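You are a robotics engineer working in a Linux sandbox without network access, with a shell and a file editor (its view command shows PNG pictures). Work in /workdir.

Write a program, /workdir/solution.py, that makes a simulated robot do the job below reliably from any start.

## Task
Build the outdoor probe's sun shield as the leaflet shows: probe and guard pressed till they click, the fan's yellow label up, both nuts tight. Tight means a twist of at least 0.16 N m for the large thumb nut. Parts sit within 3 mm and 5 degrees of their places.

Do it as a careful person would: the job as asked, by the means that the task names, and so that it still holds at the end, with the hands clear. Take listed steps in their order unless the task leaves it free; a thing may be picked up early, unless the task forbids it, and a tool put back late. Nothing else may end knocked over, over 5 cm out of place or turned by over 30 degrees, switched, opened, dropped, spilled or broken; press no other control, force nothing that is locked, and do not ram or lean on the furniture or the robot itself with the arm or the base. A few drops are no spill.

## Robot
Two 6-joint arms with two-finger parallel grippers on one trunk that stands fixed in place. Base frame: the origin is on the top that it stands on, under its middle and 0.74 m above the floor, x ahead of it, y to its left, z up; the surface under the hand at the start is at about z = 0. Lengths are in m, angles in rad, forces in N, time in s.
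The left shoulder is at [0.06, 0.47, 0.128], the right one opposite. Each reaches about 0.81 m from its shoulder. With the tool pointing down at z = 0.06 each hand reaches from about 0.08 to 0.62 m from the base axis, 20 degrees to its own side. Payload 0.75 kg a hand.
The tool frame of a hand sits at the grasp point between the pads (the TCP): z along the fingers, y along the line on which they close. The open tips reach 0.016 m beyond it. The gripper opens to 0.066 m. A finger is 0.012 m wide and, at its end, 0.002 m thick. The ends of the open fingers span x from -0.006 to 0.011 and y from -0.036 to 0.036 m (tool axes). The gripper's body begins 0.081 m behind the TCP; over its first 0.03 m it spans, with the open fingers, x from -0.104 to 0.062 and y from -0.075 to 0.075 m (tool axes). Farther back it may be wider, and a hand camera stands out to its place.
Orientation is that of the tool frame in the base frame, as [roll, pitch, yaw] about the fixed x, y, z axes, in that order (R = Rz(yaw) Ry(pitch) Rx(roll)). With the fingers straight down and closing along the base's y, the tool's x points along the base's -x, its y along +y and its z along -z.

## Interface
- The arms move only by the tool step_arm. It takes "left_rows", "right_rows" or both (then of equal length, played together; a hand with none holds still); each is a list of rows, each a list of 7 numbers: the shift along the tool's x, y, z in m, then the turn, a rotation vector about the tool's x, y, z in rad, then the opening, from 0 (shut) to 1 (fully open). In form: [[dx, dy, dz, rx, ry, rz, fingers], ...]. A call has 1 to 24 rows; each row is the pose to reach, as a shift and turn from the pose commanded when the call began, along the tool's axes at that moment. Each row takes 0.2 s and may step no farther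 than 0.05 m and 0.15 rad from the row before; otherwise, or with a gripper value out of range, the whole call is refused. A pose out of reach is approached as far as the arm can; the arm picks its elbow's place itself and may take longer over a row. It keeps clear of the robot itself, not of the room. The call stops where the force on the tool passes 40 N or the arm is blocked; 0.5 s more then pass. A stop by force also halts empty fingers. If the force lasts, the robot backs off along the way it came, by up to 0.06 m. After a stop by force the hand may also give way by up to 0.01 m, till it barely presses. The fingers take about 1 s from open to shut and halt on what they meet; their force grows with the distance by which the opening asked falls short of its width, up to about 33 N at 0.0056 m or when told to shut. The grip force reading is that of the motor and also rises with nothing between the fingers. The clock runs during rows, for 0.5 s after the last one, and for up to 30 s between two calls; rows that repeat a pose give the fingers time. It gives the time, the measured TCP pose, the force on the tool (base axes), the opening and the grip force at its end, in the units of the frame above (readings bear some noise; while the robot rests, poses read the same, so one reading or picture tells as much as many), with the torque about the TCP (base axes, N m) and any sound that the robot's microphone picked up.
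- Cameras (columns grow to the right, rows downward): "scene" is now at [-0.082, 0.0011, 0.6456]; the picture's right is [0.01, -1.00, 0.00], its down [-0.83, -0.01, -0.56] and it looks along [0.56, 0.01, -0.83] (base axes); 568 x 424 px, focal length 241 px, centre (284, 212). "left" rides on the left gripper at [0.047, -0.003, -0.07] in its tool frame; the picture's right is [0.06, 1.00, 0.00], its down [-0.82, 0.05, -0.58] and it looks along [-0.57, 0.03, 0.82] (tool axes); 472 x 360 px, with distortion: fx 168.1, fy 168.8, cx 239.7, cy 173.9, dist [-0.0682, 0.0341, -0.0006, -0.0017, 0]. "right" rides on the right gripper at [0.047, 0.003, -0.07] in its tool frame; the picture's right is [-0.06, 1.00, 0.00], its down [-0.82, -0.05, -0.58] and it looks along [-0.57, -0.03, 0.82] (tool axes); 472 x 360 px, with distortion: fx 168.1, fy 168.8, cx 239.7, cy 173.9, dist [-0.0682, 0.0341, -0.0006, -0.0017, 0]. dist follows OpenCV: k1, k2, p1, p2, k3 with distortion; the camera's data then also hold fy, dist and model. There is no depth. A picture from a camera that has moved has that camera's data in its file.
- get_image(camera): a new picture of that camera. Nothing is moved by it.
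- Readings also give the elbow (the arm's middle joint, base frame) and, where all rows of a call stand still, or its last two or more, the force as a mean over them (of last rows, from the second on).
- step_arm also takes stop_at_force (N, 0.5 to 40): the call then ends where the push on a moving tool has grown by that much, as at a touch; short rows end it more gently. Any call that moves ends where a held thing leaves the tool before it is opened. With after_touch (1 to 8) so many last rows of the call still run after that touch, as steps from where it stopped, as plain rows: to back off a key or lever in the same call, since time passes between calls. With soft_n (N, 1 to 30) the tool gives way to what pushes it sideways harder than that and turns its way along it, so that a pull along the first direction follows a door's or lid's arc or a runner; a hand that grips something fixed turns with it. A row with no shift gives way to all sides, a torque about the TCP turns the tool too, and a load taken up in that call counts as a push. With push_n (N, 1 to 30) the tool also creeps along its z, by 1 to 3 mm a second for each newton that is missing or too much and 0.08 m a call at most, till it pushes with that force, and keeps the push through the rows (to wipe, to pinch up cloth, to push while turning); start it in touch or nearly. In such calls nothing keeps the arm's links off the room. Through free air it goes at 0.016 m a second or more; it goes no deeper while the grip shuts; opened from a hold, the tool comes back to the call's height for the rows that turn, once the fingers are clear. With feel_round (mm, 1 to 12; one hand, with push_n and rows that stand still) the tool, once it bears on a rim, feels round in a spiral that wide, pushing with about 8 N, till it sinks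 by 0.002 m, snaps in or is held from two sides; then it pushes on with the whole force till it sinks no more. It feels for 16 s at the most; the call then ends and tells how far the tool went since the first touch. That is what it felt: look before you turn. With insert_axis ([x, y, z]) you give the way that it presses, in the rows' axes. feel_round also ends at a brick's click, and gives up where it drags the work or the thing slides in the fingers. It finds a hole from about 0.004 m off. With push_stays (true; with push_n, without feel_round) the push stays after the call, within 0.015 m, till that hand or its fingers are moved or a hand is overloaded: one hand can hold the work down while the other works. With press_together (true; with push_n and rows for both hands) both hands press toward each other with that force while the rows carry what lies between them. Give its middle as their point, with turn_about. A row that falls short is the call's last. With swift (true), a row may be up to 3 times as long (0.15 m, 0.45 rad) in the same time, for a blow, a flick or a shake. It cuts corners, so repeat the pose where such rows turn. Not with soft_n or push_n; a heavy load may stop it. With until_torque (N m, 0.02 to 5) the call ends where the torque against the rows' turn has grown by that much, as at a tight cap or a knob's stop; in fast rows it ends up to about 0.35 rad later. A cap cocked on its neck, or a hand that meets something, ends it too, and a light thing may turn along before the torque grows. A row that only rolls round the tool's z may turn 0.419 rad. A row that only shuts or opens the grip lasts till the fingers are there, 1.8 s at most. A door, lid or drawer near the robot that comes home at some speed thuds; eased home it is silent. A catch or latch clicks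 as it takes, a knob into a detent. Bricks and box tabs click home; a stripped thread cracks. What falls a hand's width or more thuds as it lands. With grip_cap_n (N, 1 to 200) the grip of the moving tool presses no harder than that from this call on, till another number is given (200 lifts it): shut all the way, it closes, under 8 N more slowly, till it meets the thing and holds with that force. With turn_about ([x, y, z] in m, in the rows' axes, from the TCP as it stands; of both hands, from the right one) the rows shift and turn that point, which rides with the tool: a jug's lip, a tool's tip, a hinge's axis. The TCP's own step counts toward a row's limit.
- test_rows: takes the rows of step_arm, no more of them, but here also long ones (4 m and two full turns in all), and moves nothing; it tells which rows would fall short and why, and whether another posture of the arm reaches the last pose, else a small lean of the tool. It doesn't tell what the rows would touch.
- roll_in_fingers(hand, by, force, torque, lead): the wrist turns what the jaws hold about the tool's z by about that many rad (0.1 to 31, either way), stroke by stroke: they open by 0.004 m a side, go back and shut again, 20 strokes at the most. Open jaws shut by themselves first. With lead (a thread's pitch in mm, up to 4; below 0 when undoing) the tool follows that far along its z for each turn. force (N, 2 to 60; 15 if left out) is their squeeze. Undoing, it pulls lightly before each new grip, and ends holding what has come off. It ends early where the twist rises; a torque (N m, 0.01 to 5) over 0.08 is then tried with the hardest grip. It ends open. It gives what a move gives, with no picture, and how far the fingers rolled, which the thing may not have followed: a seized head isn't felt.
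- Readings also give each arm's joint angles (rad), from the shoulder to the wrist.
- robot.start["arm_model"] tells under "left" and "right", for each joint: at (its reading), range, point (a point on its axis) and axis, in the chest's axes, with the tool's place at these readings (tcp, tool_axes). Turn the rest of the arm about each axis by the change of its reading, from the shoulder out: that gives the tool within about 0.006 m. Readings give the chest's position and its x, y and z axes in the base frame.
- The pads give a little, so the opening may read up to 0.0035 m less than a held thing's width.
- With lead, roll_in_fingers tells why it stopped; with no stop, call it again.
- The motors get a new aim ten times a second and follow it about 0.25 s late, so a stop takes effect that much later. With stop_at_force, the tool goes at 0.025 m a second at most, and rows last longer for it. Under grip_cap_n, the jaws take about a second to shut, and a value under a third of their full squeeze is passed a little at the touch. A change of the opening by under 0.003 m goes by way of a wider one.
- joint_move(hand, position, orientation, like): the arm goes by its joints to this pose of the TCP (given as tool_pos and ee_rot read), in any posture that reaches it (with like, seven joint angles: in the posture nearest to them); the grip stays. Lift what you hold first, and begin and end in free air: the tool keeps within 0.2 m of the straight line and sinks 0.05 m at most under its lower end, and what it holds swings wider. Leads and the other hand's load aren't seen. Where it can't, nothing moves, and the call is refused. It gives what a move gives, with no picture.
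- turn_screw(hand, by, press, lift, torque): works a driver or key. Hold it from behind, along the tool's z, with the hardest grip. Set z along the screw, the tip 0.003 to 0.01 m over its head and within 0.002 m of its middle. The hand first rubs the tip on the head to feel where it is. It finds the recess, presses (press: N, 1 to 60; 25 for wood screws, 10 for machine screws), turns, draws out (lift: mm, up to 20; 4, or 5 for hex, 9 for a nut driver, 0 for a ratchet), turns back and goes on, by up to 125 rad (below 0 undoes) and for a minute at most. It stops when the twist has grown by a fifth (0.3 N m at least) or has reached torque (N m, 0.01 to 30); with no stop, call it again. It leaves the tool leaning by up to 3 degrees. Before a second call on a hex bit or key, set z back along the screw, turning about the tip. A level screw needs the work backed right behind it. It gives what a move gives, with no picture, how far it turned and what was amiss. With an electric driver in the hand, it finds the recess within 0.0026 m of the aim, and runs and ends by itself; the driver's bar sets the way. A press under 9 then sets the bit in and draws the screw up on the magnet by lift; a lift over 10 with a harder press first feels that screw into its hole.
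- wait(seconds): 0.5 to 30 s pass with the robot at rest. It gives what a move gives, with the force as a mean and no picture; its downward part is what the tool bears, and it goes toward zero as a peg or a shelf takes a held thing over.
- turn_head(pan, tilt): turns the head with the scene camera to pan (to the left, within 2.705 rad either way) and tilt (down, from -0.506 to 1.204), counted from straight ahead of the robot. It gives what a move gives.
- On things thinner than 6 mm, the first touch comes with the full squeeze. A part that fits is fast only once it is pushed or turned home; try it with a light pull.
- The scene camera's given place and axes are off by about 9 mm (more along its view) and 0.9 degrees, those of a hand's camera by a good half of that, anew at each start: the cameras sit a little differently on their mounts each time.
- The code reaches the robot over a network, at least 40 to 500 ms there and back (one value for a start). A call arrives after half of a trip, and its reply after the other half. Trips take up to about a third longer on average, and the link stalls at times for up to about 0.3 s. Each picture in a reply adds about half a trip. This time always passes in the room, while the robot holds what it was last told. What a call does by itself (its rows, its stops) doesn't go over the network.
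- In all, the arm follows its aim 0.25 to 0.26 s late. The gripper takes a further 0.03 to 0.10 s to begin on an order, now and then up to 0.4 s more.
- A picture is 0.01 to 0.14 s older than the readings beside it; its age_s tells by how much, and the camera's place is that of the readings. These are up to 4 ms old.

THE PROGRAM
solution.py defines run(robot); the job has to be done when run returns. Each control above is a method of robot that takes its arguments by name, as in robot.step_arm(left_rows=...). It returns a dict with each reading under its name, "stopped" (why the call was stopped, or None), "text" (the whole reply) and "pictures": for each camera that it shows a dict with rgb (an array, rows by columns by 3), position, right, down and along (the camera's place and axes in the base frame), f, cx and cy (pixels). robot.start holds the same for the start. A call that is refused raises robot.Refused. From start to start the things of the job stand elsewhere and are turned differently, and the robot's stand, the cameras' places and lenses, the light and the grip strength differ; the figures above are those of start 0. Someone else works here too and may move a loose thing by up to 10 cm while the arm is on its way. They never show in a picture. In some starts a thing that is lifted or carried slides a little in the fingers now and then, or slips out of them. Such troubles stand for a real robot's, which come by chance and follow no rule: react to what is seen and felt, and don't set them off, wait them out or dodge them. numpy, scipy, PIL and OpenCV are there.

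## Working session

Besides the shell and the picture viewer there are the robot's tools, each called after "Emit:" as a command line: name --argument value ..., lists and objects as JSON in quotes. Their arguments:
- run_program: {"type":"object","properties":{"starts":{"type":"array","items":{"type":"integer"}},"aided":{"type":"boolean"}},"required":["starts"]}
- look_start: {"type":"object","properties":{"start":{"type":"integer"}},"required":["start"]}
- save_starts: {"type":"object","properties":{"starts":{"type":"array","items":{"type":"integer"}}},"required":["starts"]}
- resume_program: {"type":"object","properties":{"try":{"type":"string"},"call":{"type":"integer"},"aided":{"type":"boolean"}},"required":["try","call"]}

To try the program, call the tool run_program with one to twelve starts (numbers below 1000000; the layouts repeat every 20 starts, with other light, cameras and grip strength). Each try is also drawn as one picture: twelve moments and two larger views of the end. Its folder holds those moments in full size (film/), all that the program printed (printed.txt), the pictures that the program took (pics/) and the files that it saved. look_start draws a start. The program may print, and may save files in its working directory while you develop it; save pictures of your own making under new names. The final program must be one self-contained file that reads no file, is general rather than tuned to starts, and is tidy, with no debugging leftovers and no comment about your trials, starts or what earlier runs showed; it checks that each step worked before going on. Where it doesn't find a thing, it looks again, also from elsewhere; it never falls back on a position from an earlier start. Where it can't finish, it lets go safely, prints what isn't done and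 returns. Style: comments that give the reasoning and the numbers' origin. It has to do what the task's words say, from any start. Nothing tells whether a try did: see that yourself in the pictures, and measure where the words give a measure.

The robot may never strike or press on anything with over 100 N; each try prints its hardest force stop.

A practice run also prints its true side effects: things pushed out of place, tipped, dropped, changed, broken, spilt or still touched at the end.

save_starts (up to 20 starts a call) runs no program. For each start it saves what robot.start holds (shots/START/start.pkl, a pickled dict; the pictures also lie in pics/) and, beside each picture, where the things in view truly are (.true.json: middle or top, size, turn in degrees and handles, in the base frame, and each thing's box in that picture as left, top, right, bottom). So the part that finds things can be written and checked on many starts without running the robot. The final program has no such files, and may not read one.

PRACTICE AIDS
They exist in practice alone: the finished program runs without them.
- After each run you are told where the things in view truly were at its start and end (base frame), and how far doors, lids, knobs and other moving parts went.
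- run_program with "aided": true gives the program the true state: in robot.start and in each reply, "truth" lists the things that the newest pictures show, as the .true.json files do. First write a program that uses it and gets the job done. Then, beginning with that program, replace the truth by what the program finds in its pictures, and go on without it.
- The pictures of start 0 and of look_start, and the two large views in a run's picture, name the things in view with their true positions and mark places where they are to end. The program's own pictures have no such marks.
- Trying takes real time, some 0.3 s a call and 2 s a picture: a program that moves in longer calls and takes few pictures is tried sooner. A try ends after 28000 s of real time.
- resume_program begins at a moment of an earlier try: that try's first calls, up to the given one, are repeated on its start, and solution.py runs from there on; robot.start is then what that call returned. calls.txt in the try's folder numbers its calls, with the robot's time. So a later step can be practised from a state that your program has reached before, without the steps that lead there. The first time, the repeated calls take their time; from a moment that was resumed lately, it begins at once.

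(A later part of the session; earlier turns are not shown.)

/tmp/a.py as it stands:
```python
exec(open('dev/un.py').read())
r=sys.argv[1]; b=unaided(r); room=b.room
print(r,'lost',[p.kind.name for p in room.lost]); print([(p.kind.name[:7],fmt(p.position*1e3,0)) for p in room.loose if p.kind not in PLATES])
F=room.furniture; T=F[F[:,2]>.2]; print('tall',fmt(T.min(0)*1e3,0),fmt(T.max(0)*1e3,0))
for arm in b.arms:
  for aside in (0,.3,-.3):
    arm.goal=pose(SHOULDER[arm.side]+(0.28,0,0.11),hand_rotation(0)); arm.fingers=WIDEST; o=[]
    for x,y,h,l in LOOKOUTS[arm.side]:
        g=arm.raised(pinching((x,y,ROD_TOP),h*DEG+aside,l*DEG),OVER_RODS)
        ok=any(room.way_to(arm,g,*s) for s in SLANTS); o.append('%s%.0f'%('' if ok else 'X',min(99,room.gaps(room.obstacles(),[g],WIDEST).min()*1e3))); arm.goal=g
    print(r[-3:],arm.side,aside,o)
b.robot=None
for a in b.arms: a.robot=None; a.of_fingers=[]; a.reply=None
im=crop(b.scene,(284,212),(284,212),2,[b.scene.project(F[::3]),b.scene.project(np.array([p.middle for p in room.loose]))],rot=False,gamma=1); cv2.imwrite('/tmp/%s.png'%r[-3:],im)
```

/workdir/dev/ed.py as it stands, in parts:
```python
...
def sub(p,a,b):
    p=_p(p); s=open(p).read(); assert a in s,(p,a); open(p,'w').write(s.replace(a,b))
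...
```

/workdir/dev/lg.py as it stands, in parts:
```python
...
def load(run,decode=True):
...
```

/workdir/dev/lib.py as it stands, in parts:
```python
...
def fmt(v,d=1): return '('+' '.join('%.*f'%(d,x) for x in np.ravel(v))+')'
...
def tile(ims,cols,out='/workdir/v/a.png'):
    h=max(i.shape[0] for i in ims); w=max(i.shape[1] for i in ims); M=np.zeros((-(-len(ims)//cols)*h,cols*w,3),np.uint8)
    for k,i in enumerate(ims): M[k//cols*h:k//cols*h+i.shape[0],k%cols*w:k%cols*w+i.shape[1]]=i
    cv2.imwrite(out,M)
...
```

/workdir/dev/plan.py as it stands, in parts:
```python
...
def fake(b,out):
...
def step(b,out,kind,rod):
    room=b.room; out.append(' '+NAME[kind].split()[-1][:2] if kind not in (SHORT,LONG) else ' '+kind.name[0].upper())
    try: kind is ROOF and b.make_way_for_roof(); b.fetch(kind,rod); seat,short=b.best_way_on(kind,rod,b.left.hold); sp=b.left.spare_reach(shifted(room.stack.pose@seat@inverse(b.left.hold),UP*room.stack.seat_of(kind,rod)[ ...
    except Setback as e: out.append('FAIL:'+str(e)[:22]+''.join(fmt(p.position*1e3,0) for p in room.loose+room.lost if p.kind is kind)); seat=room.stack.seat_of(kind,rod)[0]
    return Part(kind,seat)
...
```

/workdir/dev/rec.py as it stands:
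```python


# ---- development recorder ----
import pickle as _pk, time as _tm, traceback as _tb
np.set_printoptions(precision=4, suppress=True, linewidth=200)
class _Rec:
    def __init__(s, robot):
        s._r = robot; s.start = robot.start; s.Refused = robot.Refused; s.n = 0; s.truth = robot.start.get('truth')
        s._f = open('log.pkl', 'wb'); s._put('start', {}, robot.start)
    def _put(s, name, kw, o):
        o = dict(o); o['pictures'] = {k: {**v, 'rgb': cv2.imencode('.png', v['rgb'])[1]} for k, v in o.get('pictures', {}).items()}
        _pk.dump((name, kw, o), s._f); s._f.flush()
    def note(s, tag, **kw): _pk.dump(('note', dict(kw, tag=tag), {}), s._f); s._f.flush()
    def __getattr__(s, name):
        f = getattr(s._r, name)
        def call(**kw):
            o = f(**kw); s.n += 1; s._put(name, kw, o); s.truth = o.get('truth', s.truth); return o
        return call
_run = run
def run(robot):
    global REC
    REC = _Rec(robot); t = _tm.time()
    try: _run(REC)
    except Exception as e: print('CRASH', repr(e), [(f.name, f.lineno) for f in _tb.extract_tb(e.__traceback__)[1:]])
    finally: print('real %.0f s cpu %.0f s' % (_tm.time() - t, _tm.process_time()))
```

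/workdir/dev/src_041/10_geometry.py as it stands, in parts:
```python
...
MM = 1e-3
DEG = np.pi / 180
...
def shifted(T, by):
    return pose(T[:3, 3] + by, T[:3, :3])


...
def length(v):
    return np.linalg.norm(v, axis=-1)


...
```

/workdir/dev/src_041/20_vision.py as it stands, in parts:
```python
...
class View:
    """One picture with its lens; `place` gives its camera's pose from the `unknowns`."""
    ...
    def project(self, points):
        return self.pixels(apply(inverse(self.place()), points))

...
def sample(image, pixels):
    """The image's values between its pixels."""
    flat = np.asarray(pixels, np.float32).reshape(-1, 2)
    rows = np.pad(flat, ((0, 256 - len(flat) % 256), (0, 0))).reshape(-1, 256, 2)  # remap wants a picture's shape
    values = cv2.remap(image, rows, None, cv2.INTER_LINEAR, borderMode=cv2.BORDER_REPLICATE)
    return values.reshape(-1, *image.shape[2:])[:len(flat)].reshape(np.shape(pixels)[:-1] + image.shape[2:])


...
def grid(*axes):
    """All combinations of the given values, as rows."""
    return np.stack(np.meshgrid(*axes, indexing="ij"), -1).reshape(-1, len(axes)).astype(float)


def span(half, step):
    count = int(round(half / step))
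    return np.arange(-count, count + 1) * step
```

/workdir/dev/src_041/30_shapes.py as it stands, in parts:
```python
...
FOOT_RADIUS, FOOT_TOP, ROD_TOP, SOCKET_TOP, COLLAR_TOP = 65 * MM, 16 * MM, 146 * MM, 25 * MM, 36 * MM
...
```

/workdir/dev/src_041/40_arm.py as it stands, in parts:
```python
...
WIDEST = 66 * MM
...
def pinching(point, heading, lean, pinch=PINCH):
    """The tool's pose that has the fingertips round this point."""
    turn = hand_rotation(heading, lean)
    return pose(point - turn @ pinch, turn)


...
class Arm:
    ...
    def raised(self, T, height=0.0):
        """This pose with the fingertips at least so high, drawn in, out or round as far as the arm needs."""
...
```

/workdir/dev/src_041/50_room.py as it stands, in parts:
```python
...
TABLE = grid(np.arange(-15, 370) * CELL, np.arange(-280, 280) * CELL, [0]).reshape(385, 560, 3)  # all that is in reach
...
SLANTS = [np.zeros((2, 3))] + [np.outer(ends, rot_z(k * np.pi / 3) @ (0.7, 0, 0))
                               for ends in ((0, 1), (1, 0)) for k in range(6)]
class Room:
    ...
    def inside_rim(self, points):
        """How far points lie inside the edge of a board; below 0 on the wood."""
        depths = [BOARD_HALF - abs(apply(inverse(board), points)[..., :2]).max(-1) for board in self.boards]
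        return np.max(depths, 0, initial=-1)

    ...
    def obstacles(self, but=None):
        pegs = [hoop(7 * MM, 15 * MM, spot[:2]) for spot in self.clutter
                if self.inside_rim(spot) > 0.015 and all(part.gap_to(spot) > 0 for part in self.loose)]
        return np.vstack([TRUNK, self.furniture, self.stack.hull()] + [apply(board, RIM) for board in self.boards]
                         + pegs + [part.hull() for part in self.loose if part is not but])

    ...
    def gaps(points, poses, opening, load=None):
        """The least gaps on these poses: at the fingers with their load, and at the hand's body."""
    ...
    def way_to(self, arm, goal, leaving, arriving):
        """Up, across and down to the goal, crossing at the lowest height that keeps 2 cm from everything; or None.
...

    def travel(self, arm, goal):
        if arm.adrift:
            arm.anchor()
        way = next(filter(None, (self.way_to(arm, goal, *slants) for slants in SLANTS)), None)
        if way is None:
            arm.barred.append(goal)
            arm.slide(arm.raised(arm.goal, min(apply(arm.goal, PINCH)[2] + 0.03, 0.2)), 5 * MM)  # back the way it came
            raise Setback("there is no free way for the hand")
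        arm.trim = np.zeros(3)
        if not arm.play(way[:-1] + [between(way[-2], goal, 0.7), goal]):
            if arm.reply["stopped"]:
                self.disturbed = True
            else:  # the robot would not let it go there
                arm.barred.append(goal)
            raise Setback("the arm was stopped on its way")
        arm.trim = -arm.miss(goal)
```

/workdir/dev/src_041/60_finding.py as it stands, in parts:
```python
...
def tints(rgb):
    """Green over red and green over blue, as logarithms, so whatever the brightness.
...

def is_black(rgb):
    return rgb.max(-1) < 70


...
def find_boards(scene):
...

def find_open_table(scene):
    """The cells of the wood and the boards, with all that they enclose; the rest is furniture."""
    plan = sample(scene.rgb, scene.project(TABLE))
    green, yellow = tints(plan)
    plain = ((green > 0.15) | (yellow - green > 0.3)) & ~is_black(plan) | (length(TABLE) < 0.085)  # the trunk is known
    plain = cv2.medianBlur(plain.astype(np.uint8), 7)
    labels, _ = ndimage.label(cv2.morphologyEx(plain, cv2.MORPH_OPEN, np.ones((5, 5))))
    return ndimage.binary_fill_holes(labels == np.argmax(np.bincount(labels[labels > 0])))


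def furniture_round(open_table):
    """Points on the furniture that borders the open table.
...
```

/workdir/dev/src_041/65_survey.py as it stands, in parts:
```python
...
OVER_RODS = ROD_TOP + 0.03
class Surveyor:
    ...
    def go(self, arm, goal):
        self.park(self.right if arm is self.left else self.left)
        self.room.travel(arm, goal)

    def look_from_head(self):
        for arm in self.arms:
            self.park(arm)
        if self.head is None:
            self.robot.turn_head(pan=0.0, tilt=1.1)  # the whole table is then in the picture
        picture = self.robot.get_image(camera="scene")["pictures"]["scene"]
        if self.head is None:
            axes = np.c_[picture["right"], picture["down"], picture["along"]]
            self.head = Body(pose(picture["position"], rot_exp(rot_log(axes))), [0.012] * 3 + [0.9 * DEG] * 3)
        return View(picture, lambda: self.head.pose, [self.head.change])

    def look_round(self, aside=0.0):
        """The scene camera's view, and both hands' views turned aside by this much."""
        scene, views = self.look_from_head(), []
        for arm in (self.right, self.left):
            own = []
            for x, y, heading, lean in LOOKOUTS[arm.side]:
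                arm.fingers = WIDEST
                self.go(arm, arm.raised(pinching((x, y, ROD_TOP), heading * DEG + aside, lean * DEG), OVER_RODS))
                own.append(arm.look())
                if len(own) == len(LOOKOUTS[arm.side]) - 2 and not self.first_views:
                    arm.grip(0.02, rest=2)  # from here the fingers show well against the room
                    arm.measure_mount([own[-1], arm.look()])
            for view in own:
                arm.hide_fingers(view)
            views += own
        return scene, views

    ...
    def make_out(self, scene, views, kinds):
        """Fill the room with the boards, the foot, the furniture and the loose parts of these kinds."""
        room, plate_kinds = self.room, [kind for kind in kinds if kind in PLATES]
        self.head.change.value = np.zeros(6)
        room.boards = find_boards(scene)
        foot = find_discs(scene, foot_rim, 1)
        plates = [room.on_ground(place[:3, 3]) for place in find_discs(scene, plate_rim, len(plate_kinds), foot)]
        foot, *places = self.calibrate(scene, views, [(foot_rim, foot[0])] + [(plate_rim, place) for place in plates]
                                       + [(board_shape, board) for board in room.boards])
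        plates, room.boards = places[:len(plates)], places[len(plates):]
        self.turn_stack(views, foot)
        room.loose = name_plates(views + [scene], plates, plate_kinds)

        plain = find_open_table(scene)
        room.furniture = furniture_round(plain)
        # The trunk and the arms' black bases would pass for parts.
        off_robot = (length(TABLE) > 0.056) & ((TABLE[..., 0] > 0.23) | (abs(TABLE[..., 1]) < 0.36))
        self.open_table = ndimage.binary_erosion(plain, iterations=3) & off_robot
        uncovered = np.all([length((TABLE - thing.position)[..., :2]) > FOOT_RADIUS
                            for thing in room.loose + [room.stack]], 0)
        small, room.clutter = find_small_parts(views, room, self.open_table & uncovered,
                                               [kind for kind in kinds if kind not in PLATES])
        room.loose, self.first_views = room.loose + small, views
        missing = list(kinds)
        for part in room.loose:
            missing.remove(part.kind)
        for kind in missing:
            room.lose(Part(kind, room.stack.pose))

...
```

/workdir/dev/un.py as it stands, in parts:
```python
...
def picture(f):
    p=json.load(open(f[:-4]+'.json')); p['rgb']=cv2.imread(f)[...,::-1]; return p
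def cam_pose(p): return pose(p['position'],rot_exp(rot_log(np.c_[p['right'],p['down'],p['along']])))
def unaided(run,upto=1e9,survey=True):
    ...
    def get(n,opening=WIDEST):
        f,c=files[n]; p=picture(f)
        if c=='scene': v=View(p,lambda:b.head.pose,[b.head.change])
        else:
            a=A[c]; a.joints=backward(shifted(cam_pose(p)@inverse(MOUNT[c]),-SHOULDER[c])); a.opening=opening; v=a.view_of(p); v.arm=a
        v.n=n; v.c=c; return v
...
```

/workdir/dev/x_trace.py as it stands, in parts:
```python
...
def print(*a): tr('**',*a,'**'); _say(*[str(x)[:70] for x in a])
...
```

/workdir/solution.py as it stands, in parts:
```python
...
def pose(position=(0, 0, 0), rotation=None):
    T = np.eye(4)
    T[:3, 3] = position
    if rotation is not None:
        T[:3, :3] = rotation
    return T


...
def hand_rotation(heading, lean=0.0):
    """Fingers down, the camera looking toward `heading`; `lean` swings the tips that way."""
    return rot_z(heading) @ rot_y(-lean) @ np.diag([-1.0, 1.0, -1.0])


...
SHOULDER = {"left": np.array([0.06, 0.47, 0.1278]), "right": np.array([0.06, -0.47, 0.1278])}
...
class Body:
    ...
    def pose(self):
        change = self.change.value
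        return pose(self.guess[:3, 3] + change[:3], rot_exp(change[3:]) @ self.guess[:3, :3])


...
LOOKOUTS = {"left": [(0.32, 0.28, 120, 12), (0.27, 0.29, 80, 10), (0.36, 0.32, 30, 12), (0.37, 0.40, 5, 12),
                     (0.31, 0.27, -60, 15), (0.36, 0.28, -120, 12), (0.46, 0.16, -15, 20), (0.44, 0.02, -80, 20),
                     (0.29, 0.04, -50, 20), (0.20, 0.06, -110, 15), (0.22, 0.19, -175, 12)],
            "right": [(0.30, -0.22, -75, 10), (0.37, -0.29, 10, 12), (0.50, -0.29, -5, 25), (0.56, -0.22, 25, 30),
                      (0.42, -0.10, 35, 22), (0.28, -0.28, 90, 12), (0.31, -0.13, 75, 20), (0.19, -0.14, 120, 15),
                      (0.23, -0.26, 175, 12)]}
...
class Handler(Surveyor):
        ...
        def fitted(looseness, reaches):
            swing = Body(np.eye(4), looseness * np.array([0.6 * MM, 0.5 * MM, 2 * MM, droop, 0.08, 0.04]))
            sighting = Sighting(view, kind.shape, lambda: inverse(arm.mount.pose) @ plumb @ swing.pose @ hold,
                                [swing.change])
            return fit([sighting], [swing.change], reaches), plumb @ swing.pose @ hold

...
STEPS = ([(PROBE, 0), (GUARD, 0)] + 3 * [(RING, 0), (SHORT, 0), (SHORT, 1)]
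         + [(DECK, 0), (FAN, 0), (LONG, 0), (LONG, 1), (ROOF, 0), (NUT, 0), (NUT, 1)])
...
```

```bash
cd /workdir; cat > /tmp/e.py <<'E'
exec(open('dev/ed.py').read())
sub('60','''def is_black(rgb):
''','''def take_out_cast(scene):
    """Scale red and blue so that the wood has its usual tints; just before the trunk it is mostly bare."""
    wood = grid(np.arange(0.08, 0.18, 0.005), span(0.3, 0.01), [0])
    green, yellow = np.median(tints(sample(scene.rgb, scene.project(wood))), 1) - (-0.19, 0.33)
    scene.rgb = (scene.rgb * np.exp([green, 0, yellow])).clip(0, 255).astype(np.float32)
    return scene


def is_black(rgb):
''')
sub('60','''def find_open_table(scene):
    """The cells of the wood and the boards, with all that they enclose; the rest is furniture."""''',
'''def find_open_table(scene, known):
    """The cells of the wood and the known ones, with all that they enclose; the rest is furniture."""''')
sub('60','''    plain = ((green > 0.15) | (yellow - green > 0.3)) & ~is_black(plan) | (length(TABLE) < 0.085)  # the trunk is known
''','''    plain = (yellow - green > 0.33) & ~is_black(plan) | known  # the palest wood has 0.42, the basket's wall 0.28
''')
sub('65','''        return View(picture, lambda: self.head.pose, [self.head.change])
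''','''        return take_out_cast(View(picture, lambda: self.head.pose, [self.head.change]))

    def go_to_lookout(self, arm, lookout):
        """Stay short of a lookout that is too near something; with no way there, stay put."""
        room = self.room
        for back in (0.0, 0.03, 0.06, 0.09):
            goal = shifted(lookout, (-back, 0, 0))
            if room.gaps(room.obstacles(), [goal], WIDEST).min() > 0.015 and room.free_way(arm, goal):
                self.go(arm, goal)
                return
''')
sub('65','''                self.go(arm, arm.raised(pinching((x, y, ROD_TOP), heading * DEG + aside, lean * DEG), OVER_RODS))
''','''                lookout = pinching((x, y, ROD_TOP), heading * DEG + aside, lean * DEG)
                self.go_to_lookout(arm, arm.raised(lookout, OVER_RODS))
''')
sub('65','''        plain = find_open_table(scene)
''','''        # Trunk, foot and boards are no furniture, even where they adjoin it in the picture.
        plain = find_open_table(scene, (length(TABLE) < 0.085) | (room.inside_rim(TABLE) > -6 * MM)
                                | (length(TABLE - room.stack.position) < FOOT_RADIUS + 0.015))
''')
sub('50','''    def travel(self, arm, goal):
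''','''    def free_way(self, arm, goal):
        return next(filter(None, (self.way_to(arm, goal, *slants) for slants in SLANTS)), None)

    def travel(self, arm, goal):
''')
sub('50','''        way = next(filter(None, (self.way_to(arm, goal, *slants) for slants in SLANTS)), None)
''','''        way = self.free_way(arm, goal)
''')
E
python /tmp/e.py; grep -n "SLANTS" src/*.py | cut -c1-140; grep -n "FOOT_RADIUS =\|FOOT_RADIUS," src/30*; sed -n 60,100p src/20_vision.py | grep -n "rgb"
cat > /tmp/f.py <<'E'
exec(open('dev/un.py').read())
S=pickle.load(open('/tmp/S.pkl','rb')); ims={}; R=[]
ks=list(S)[int(sys.argv[1])::2]
for k in ks:
    p=S[k]; P=cam_pose(p); v=take_out_cast(View(p,lambda:P,[])); room=Room(); room.boards=find_boards(v)
    plan=sample(v.rgb,v.project(TABLE)); g,y=tints(plan)
    grey=cv2.GaussianBlur(((abs(g)<0.15)&(y<0.1)&(plan.max(-1)<150)&(TABLE[...,0]>0.15)&(abs(TABLE[...,1])<0.3)).astype(np.float32),(0,0),15)
    foot=TABLE.reshape(-1,3)[grey.argmax()]-(0.008,0,0)
    o=find_open_table(v,(length(TABLE)<0.085)|(room.inside_rim(TABLE)>-6*MM)|(length(TABLE-foot)<FOOT_RADIUS+0.015))
    F=furniture_round(o); T=F[F[:,2]<0.001]
    im=plan[...,::-1].astype(np.uint8).copy(); im[o^ndimage.binary_erosion(o,iterations=2)]=(0,0,255); im=im[::-1,::-1].copy(); cv2.putText(im,k,(2,14),0,.5,(255,0,0),1)
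    R.append((k,len(room.boards),o.mean(),T[:,0].min(),im))
pickle.dump(R,open('/tmp/R%s.pkl'%sys.argv[1],'wb'))
E
export OMP_NUM_THREADS=1; python /tmp/f.py 0 & python /tmp/f.py 1; wait
cat > /tmp/g.py <<'E'
exec(open('dev/un.py').read())
R=sum((pickle.load(open('/tmp/R%d.pkl'%i,'rb')) for i in (0,1)),[])
print('boards',set(r[1] for r in R)); R.sort(key=lambda r:r[2]); print([(r[0],round(r[2],3)) for r in R[:4]+R[-4:]]); print(sorted((round(r[3]*1e3),r[0]) for r in R)[:6])
D={r[0]:r[4] for r in R}; tile([D[k] for k in ['124','145','215','312','315','206']+[r[0] for r in R[:3]+R[-3:]]],4)
E
python /tmp/g.py
```

```text
src/50_room.py:108:SLANTS = [np.zeros((2, 3))] + [np.outer(ends, rot_z(k * np.pi / 3) @ (0.7, 0, 0))
src/50_room.py:237:        return next(filter(None, (self.way_to(arm, goal, *slants) for slants in SLANTS)), None)
9:FOOT_RADIUS, FOOT_TOP, ROD_TOP, SOCKET_TOP, COLLAR_TOP = 65 * MM, 16 * MM, 146 * MM, 25 * MM, 36 * MM
125:    return drum(eye, FOOT_RADIUS, MM, 11.2 * MM, DARKER, count=80)
boards {2}
[('160', np.float64(0.631)), ('316', np.float64(0.64)), ('309', np.float64(0.642)), ('204', np.float64(0.644)), ('200', np.float64(0.707)), ('313', np.float64(0.707)), ('123', np.float64(0.708)), ('113', np.float64(0.709))]
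[(506, '309'), (508, '204'), (510, '120'), (512, '163'), (512, '192'), (512, '198')]
```

View /workdir/v/a.png

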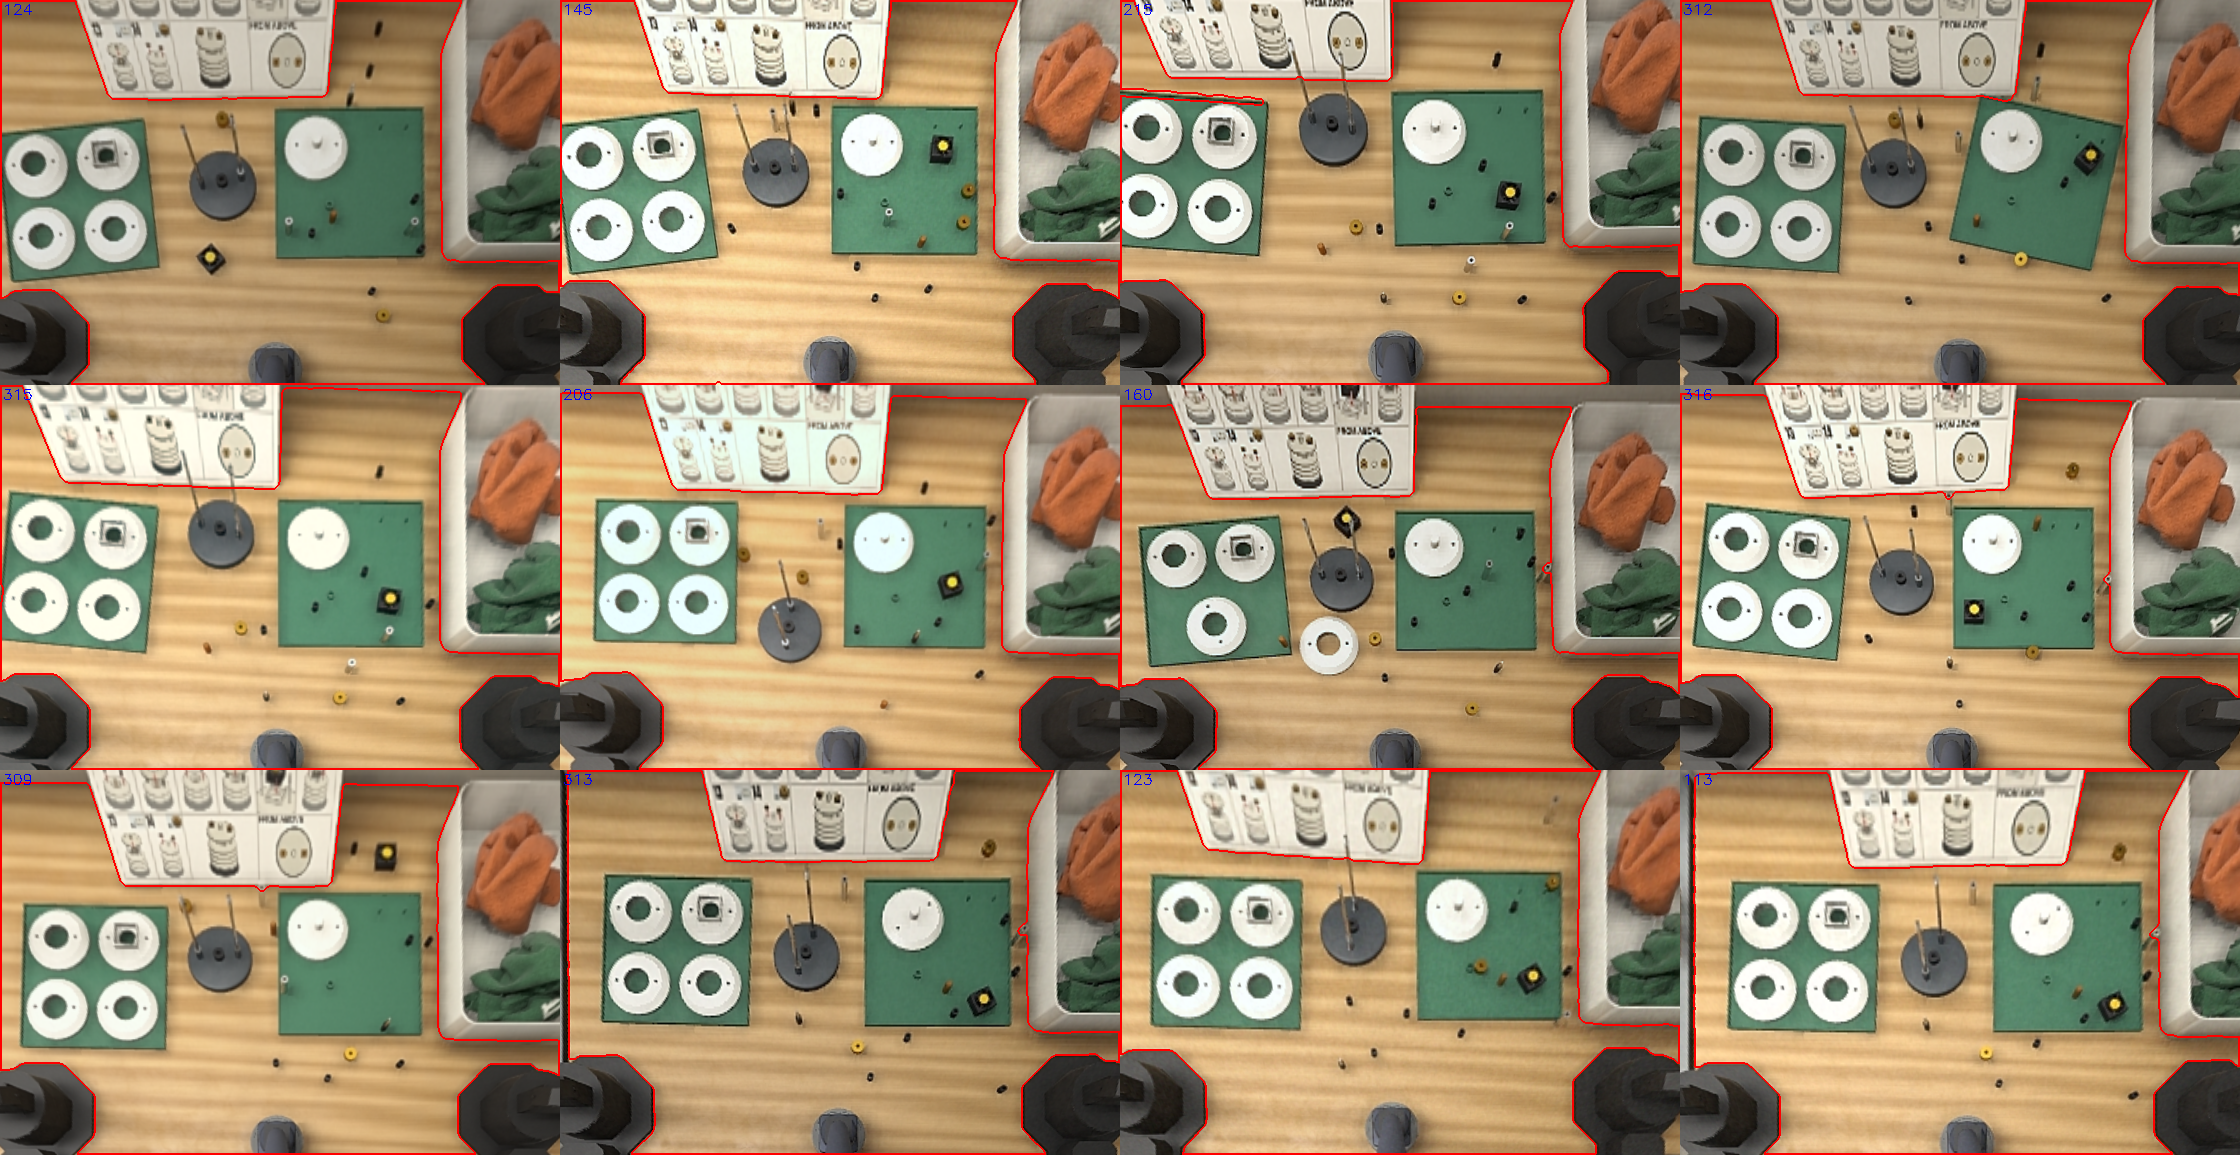

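```bash
cd /workdir; sed -i "s/if c=='scene': v=View(p,lambda:b.head.pose,\[b.head.change\])/if c=='scene': v=take_out_cast(View(p,lambda:b.head.pose,[b.head.change]))/" dev/un.py; export OMP_NUM_THREADS=1
(for r in 312 313 309; do python /tmp/a.py 041_start$r; done > /tmp/o1 2>&1) & (for r in 315 316 311; do python /tmp/a.py 041_start$r; done > /tmp/o2 2>&1); wait; cat /tmp/o1 /tmp/o2; cat dev/plan.py; cat tools/build.sh
```

```text
Traceback (most recent call last):
  File "/tmp/a.py", line 2, in <module>
    r=sys.argv[1]; b=unaided(r); room=b.room
                     ~~~~~~~^^^
  File "<string>", line 8, in unaided
  File "<string>", line 8, in R
EOFError: Ran out of input
041_start313 lost []
[('short s', '(188 -140 0)'), ('short s', '(110 -66 0)'), ('short s', '(85 -327 0)'), ('probe g', '(282 -216 5)'), ('probe', '(221 75 0)'), ('thumb n', '(561 -302 0)'), ('short s', '(418 -331 5)'), ('thumb n', '(169 -41 0)'), ('fan', '(254 -283 5)'), ('short s', '(318 -355 0)'), ('short s', '(234 -230 5)'), ('long sp', '(381 -355 0)'), ('long sp', '(472 -16 0)')]
tall (600 -224 210) (726 248 270)
313 left 0 ['25', '25', '25', '25', '25', '25', '25', '25', '25', '25', '25']
313 left 0.3 ['25', '25', '25', '25', '25', '25', '25', '25', '25', '25', '25']
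313 left -0.3 ['25', '25', '25', '25', '25', '25', '25', '25', '25', '25', '25']
313 right 0 ['25', '25', '25', '25', '25', '25', '25', '25', '25']
313 right 0.3 ['25', '25', '25', '25', '25', '25', '25', '25', '25']
313 right -0.3 ['25', '25', '25', '25', '25', '25', '25', '25', '25']
041_start309 lost []
[('short s', '(163 1 0)'), ('short s', '(601 -158 0)'), ('short s', '(161 -249 0)'), ('short s', '(131 -103 0)'), ('short s', '(411 -309 0)'), ('short s', '(410 -267 5)'), ('fan', '(580 -222 0)'), ('probe g', '(432 7 0)'), ('thumb n', '(479 185 0)'), ('thumb n', '(180 -148 0)'), ('probe', '(231 -214 5)'), ('long sp', '(309 -16 5)'), ('long sp', '(491 29 0)')]
tall (582 -124 210) (726 354 270)
309 left 0 ['25', '25', '25', '25', '25', '25', '25', '25', '25', '25', '25']
309 left 0.3 ['25', '25', '25', '25', '25', '25', '25', '25', '25', '25', '25']
309 left -0.3 ['25', '25', '25', '25', '25', '25', '25', '25', '25', '25', '25']
309 right 0 ['25', '25', '25', '25', '25', '25', '25', '25', '25']
309 right 0.3 ['25', '25', '25', '25', '25', '25', '25', '25', '25']
309 right -0.3 ['25', '25', '25', '25', '25', '25', '25', '25', '25']
041_start315 lost []
[('short s', '(245 23 0)'), ('short s', '(561 -208 0)'), ('short s', '(104 -248 0)'), ('probe g', '(207 133 0)'), ('probe', '(110 18 0)'), ('thumb n', '(110 -126 0)'), ('short s', '(288 -78 5)'), ('short s', '(358 -176 5)'), ('thumb n', '(248 68 0)'), ('short s', '(299 -308 0)'), ('fan', '(299 -222 5)'), ('long sp', '(168 -143 0)'), ('long sp', '(226 -214 5)')]
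tall (588 -10 210) (726 446 270)
315 left 0 ['25', '25', '25', '25', '25', '25', '25', '25', '25', '25', '25']
315 left 0.3 ['25', '25', '25', '25', '25', '25', '25', '25', '25', '25', '25']
315 left -0.3 ['25', '25', '25', '25', '25', '25', '25', '25', '25', '25', '25']
315 right 0 ['25', '25', '25', '25', '25', '25', '25', '25', '25']
315 right 0.3 ['25', '25', '25', '25', '25', '25', '25', '25', '25']
315 right -0.3 ['25', '25', '25', '25', '25', '25', '25', '25', '25']
041_start316 lost []
[('short s', '(105 -16 0)'), ('short s', '(238 168 0)'), ('short s', '(499 75 0)'), ('probe g', '(470 -174 5)'), ('probe', '(184 3 0)'), ('short s', '(346 -245 5)'), ('fan', '(288 -47 5)'), ('thumb n', '(586 -250 0)'), ('thumb n', '(210 -165 0)'), ('short s', '(282 -277 5)'), ('short s', '(284 -149 5)'), ('long sp', '(343 -309 0)'), ('long sp', '(504 4 0)')]
tall (588 -126 210) (726 346 270)
316 left 0 ['25', '25', '25', '25', '25', '25', '25', '25', '25', '25', '25']
316 left 0.3 ['25', '25', '25', '25', '25', '25', '25', '25', '25', '25', '25']
316 left -0.3 ['25', '25', '25', '25', '25', '25', '25', '25', '25', '25', '25']
316 right 0 ['25', '25', '25', '25', '25', '25', '25', '25', '25']
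316 right 0.3 ['25', '25', '25', '25', '25', '25', '25', '25', '25']
316 right -0.3 ['25', '25', '25', '25', '25', '25', '25', '25', '25']
041_start311 lost []
[('short s', '(140 156 0)'), ('short s', '(197 121 0)'), ('fan', '(137 -22 0)'), ('short s', '(142 -106 0)'), ('short s', '(81 -90 0)'), ('short s', '(553 -219 0)'), ('probe g', '(172 172 0)'), ('thumb n', '(177 278 0)'), ('probe', '(497 25 0)'), ('thumb n', '(336 -120 5)'), ('short s', '(264 -129 5)'), ('long sp', '(336 -207 5)'), ('long sp', '(505 160 0)')]
tall (598 -104 210) (726 368 270)
311 left 0 ['25', '25', '25', '25', '25', '25', '25', '25', '25', '25', '25']
311 left 0.3 ['25', '25', '25', '25', '25', '25', '25', '25', '25', '25', '25']
311 left -0.3 ['25', '25', '25', '25', '25', '25', '25', '25', '25', '25', '25']
311 right 0 ['25', '25', '25', '25', '25', '25', '25', '25', '25']
311 right 0.3 ['25', '25', '25', '25', '25', '25', '25', '25', '25']
311 right -0.3 ['25', '25', '25', '25', '25', '25', '25', '25', '25']
# offline feasibility: plays the whole job on a surveyed room without a robot
exec(open('/workdir/dev/lib.py').read())
def fake(b,out):
    room=b.room; room.stack.measured=True; room.ruled_out=[]
    def take(arm,g):
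        k=g.part.kind; gp=room.gaps(room.obstacles(but=g.part),column(g.pose,0,.03),g.opening)[0]; sp=arm.spare_reach(g.pose)
        out.append(('' if arm is b.left else 'R')+('/%.0f'%(g.lean/DEG) if g.lean!=k.leans[0] and arm is b.left or g.lean>.6 else '')+'e'*int(g.endwise)+('^' if g.doubt()>1e-4 else '')+('g%.1f'%(gp*1e3) if gp<.002 else '')+('s%.0f'%(sp*1e3) if sp<.025 else ''))
        arm.load,arm.width,arm.hold=g.part,g.width,g.hold_from(g.pose); room.loose.remove(g.part)
    def set_down(arm,places):
        kind=arm.load.kind; place=b.best_way_down(arm,kind,arm.hold,places)@arm.hold; out.append('>'+'t%.0f'%(tilt_of(place)/DEG)*int(tilt_of(place)>.1))
        if kind in PLATES and tilt_of(place)>45*DEG: place=room.on_ground(place[:3,3]-.035*unit(place[:3,2]*(1,1,0)))
        room.loose.append(Part(kind,place)); arm.load=None; return room.loose[-1]
    b.take,b.set_down=take,set_down
def step(b,out,kind,rod):
    room=b.room; out.append(' '+NAME[kind].split()[-1][:2] if kind not in (SHORT,LONG) else ' '+kind.name[0].upper())
    try: kind is ROOF and b.make_way_for_roof(); b.fetch(kind,rod); seat,short=b.best_way_on(kind,rod,b.left.hold); sp=b.left.spare_reach(shifted(room.stack.pose@seat@inverse(b.left.hold),UP*room.stack.seat_of(kind,rod)[1])); out.append(('+%.0f'%(short*1e3) if short else '')+('e%.0f'%(sp*1e3) if sp<.03 else ''))
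    except Setback as e: out.append('FAIL:'+str(e)[:22]+''.join(fmt(p.position*1e3,0) for p in room.loose+room.lost if p.kind is kind)); seat=room.stack.seat_of(kind,rod)[0]
    return Part(kind,seat)
if sys.argv[0].endswith('plan.py'):
  for r in sys.argv[1:]:
    b=load_ck(os.path.basename(r)+'/ck_*_0.pkl'); out=[]; t=time.process_time(); fake(b,out)
    for kind,rod in STEPS: b.room.stack.fitted.append(step(b,out,kind,rod))
    print(r[14:],'%.0fs'%(time.process_time()-t),''.join(out),flush=True)
#!/bin/bash
# build.sh [extra files...] : src + extras (+ recorder if any extra is given)
cd /workdir; if [ $# -gt 0 ]; then cat src/*.py "$@" dev/rec.py > solution.py; else cat src/*.py > solution.py; fi; python -m py_compile solution.py && wc -l solution.py
```

```bash
cd /workdir; export OMP_NUM_THREADS=1; sed -i "/pickle.dump(R.start/d" dev/un.py
cat > /tmp/h.py <<'E'
exec(open('dev/un.py').read()); src=open('dev/plan.py').read(); exec(src[src.index('def fake'):src.index('if sys.argv')])
for r in sys.argv[1:]:
    if r=='empty':
        b=unaided('041_start312',survey=False); room=b.room
        for arm in b.arms:
            arm.goal=pose(SHOULDER[arm.side]+(0.28,0,0.11),hand_rotation(0)); arm.fingers=WIDEST; o=[]
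            for x,y,h,l in LOOKOUTS[arm.side]:
                g=arm.raised(pinching((x,y,ROD_TOP),h*DEG,l*DEG),OVER_RODS)
                o.append('%s%.0f'%('' if room.free_way(arm,g) else 'X',min(99,room.gaps(room.obstacles(),[g],WIDEST).min()*1e3))); arm.goal=g
            print('empty',o)
        continue
    b=unaided('041_start'+r); F=b.room.furniture; out=[]; print(r,[p.kind.name for p in b.room.lost],fmt(F[F[:,2]>.2].min(0)*1e3,0)); fake(b,out)
    for kind,rod in STEPS: b.room.stack.fitted.append(step(b,out,kind,rod))
    print(r,''.join(out),flush=True); room=b.room
    for arm in b.arms:
        print(' built',[round(room.gaps(room.obstacles(),[arm.raised(pinching((x,y,ROD_TOP),h*DEG,l*DEG),OVER_RODS)],WIDEST).min()*1e3) for x,y,h,l in LOOKOUTS[arm.side]])
E
python /tmp/h.py 312 313 > /tmp/o1 2>&1 & python /tmp/h.py empty 315 316 > /tmp/o2 2>&1; wait; cat /tmp/o1 /tmp/o2; tools/build.sh; awk 'length>120' solution.py; python -m pyflakes solution.py 2>&1 | head; grep -n "truth\|open(" solution.py
```

```text
312 [] (588 -118 210)
312  pr gu ri+15 S+10 S+10 ri+20 S+5 SR>+5 ri+5 SR>+5 SR>+5 de faR> L+5 LR>+10 ro/10>/40 nu nu/20g1.3
 built [25, 25, 25, 25, 25, 25, 25, 25, 25, 25, 25]
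 built [25, 25, 25, 25, 25, 25, 25, 25, 25]
313 [] (600 -224 210)
313  pr guR> ri+15 S+10 S+10 ri+20 SR>+5 SR> ri+5 SRg1.3> SR> de faR> LR>+10 LR>+5 roR> nu/10 nuR>
 built [25, 25, 25, 25, 25, 25, 25, 25, 19, 25, 25]
 built [25, 25, 25, 25, 25, 25, 25, 25, 25]
empty ['25', '25', '25', '25', '25', '25', '25', '25', '25', '25', '25']
empty ['25', '25', '25', '25', '25', '25', '25', '25', '25']
315 [] (588 -10 210)
315  pr gu ri+15 S+10 S+10 ri+20 S/42+5 SR>+5 ri+5 SR> SR>+5 de faR> L+5 L/42+15 ro/30 nu nu/20
 built [25, 25, 25, 25, 25, 25, 18, 25, 25, 25, 25]
 built [25, 25, 25, 25, 25, 25, 25, 25, 25]
316 [] (588 -126 210)
316  pr guR> ri+15 S+10 S+10 ri+20 S+5 S+5 ri+5 SR>+5 SR>+5 de fa/10 L+5 LR>+10 ro/40 nuR> nuR>
 built [25, 25, 25, 25, 25, 25, 25, 25, 24, 25, 25]
 built [25, 25, 25, 25, 25, 25, 25, 25, 25]
2412 solution.py
python3.13: No module named pyflakes
```

```bash
cd /workdir; cp solution.py dev/solution_042.py; cp -r src dev/src_042
```

```text
(no output)
```

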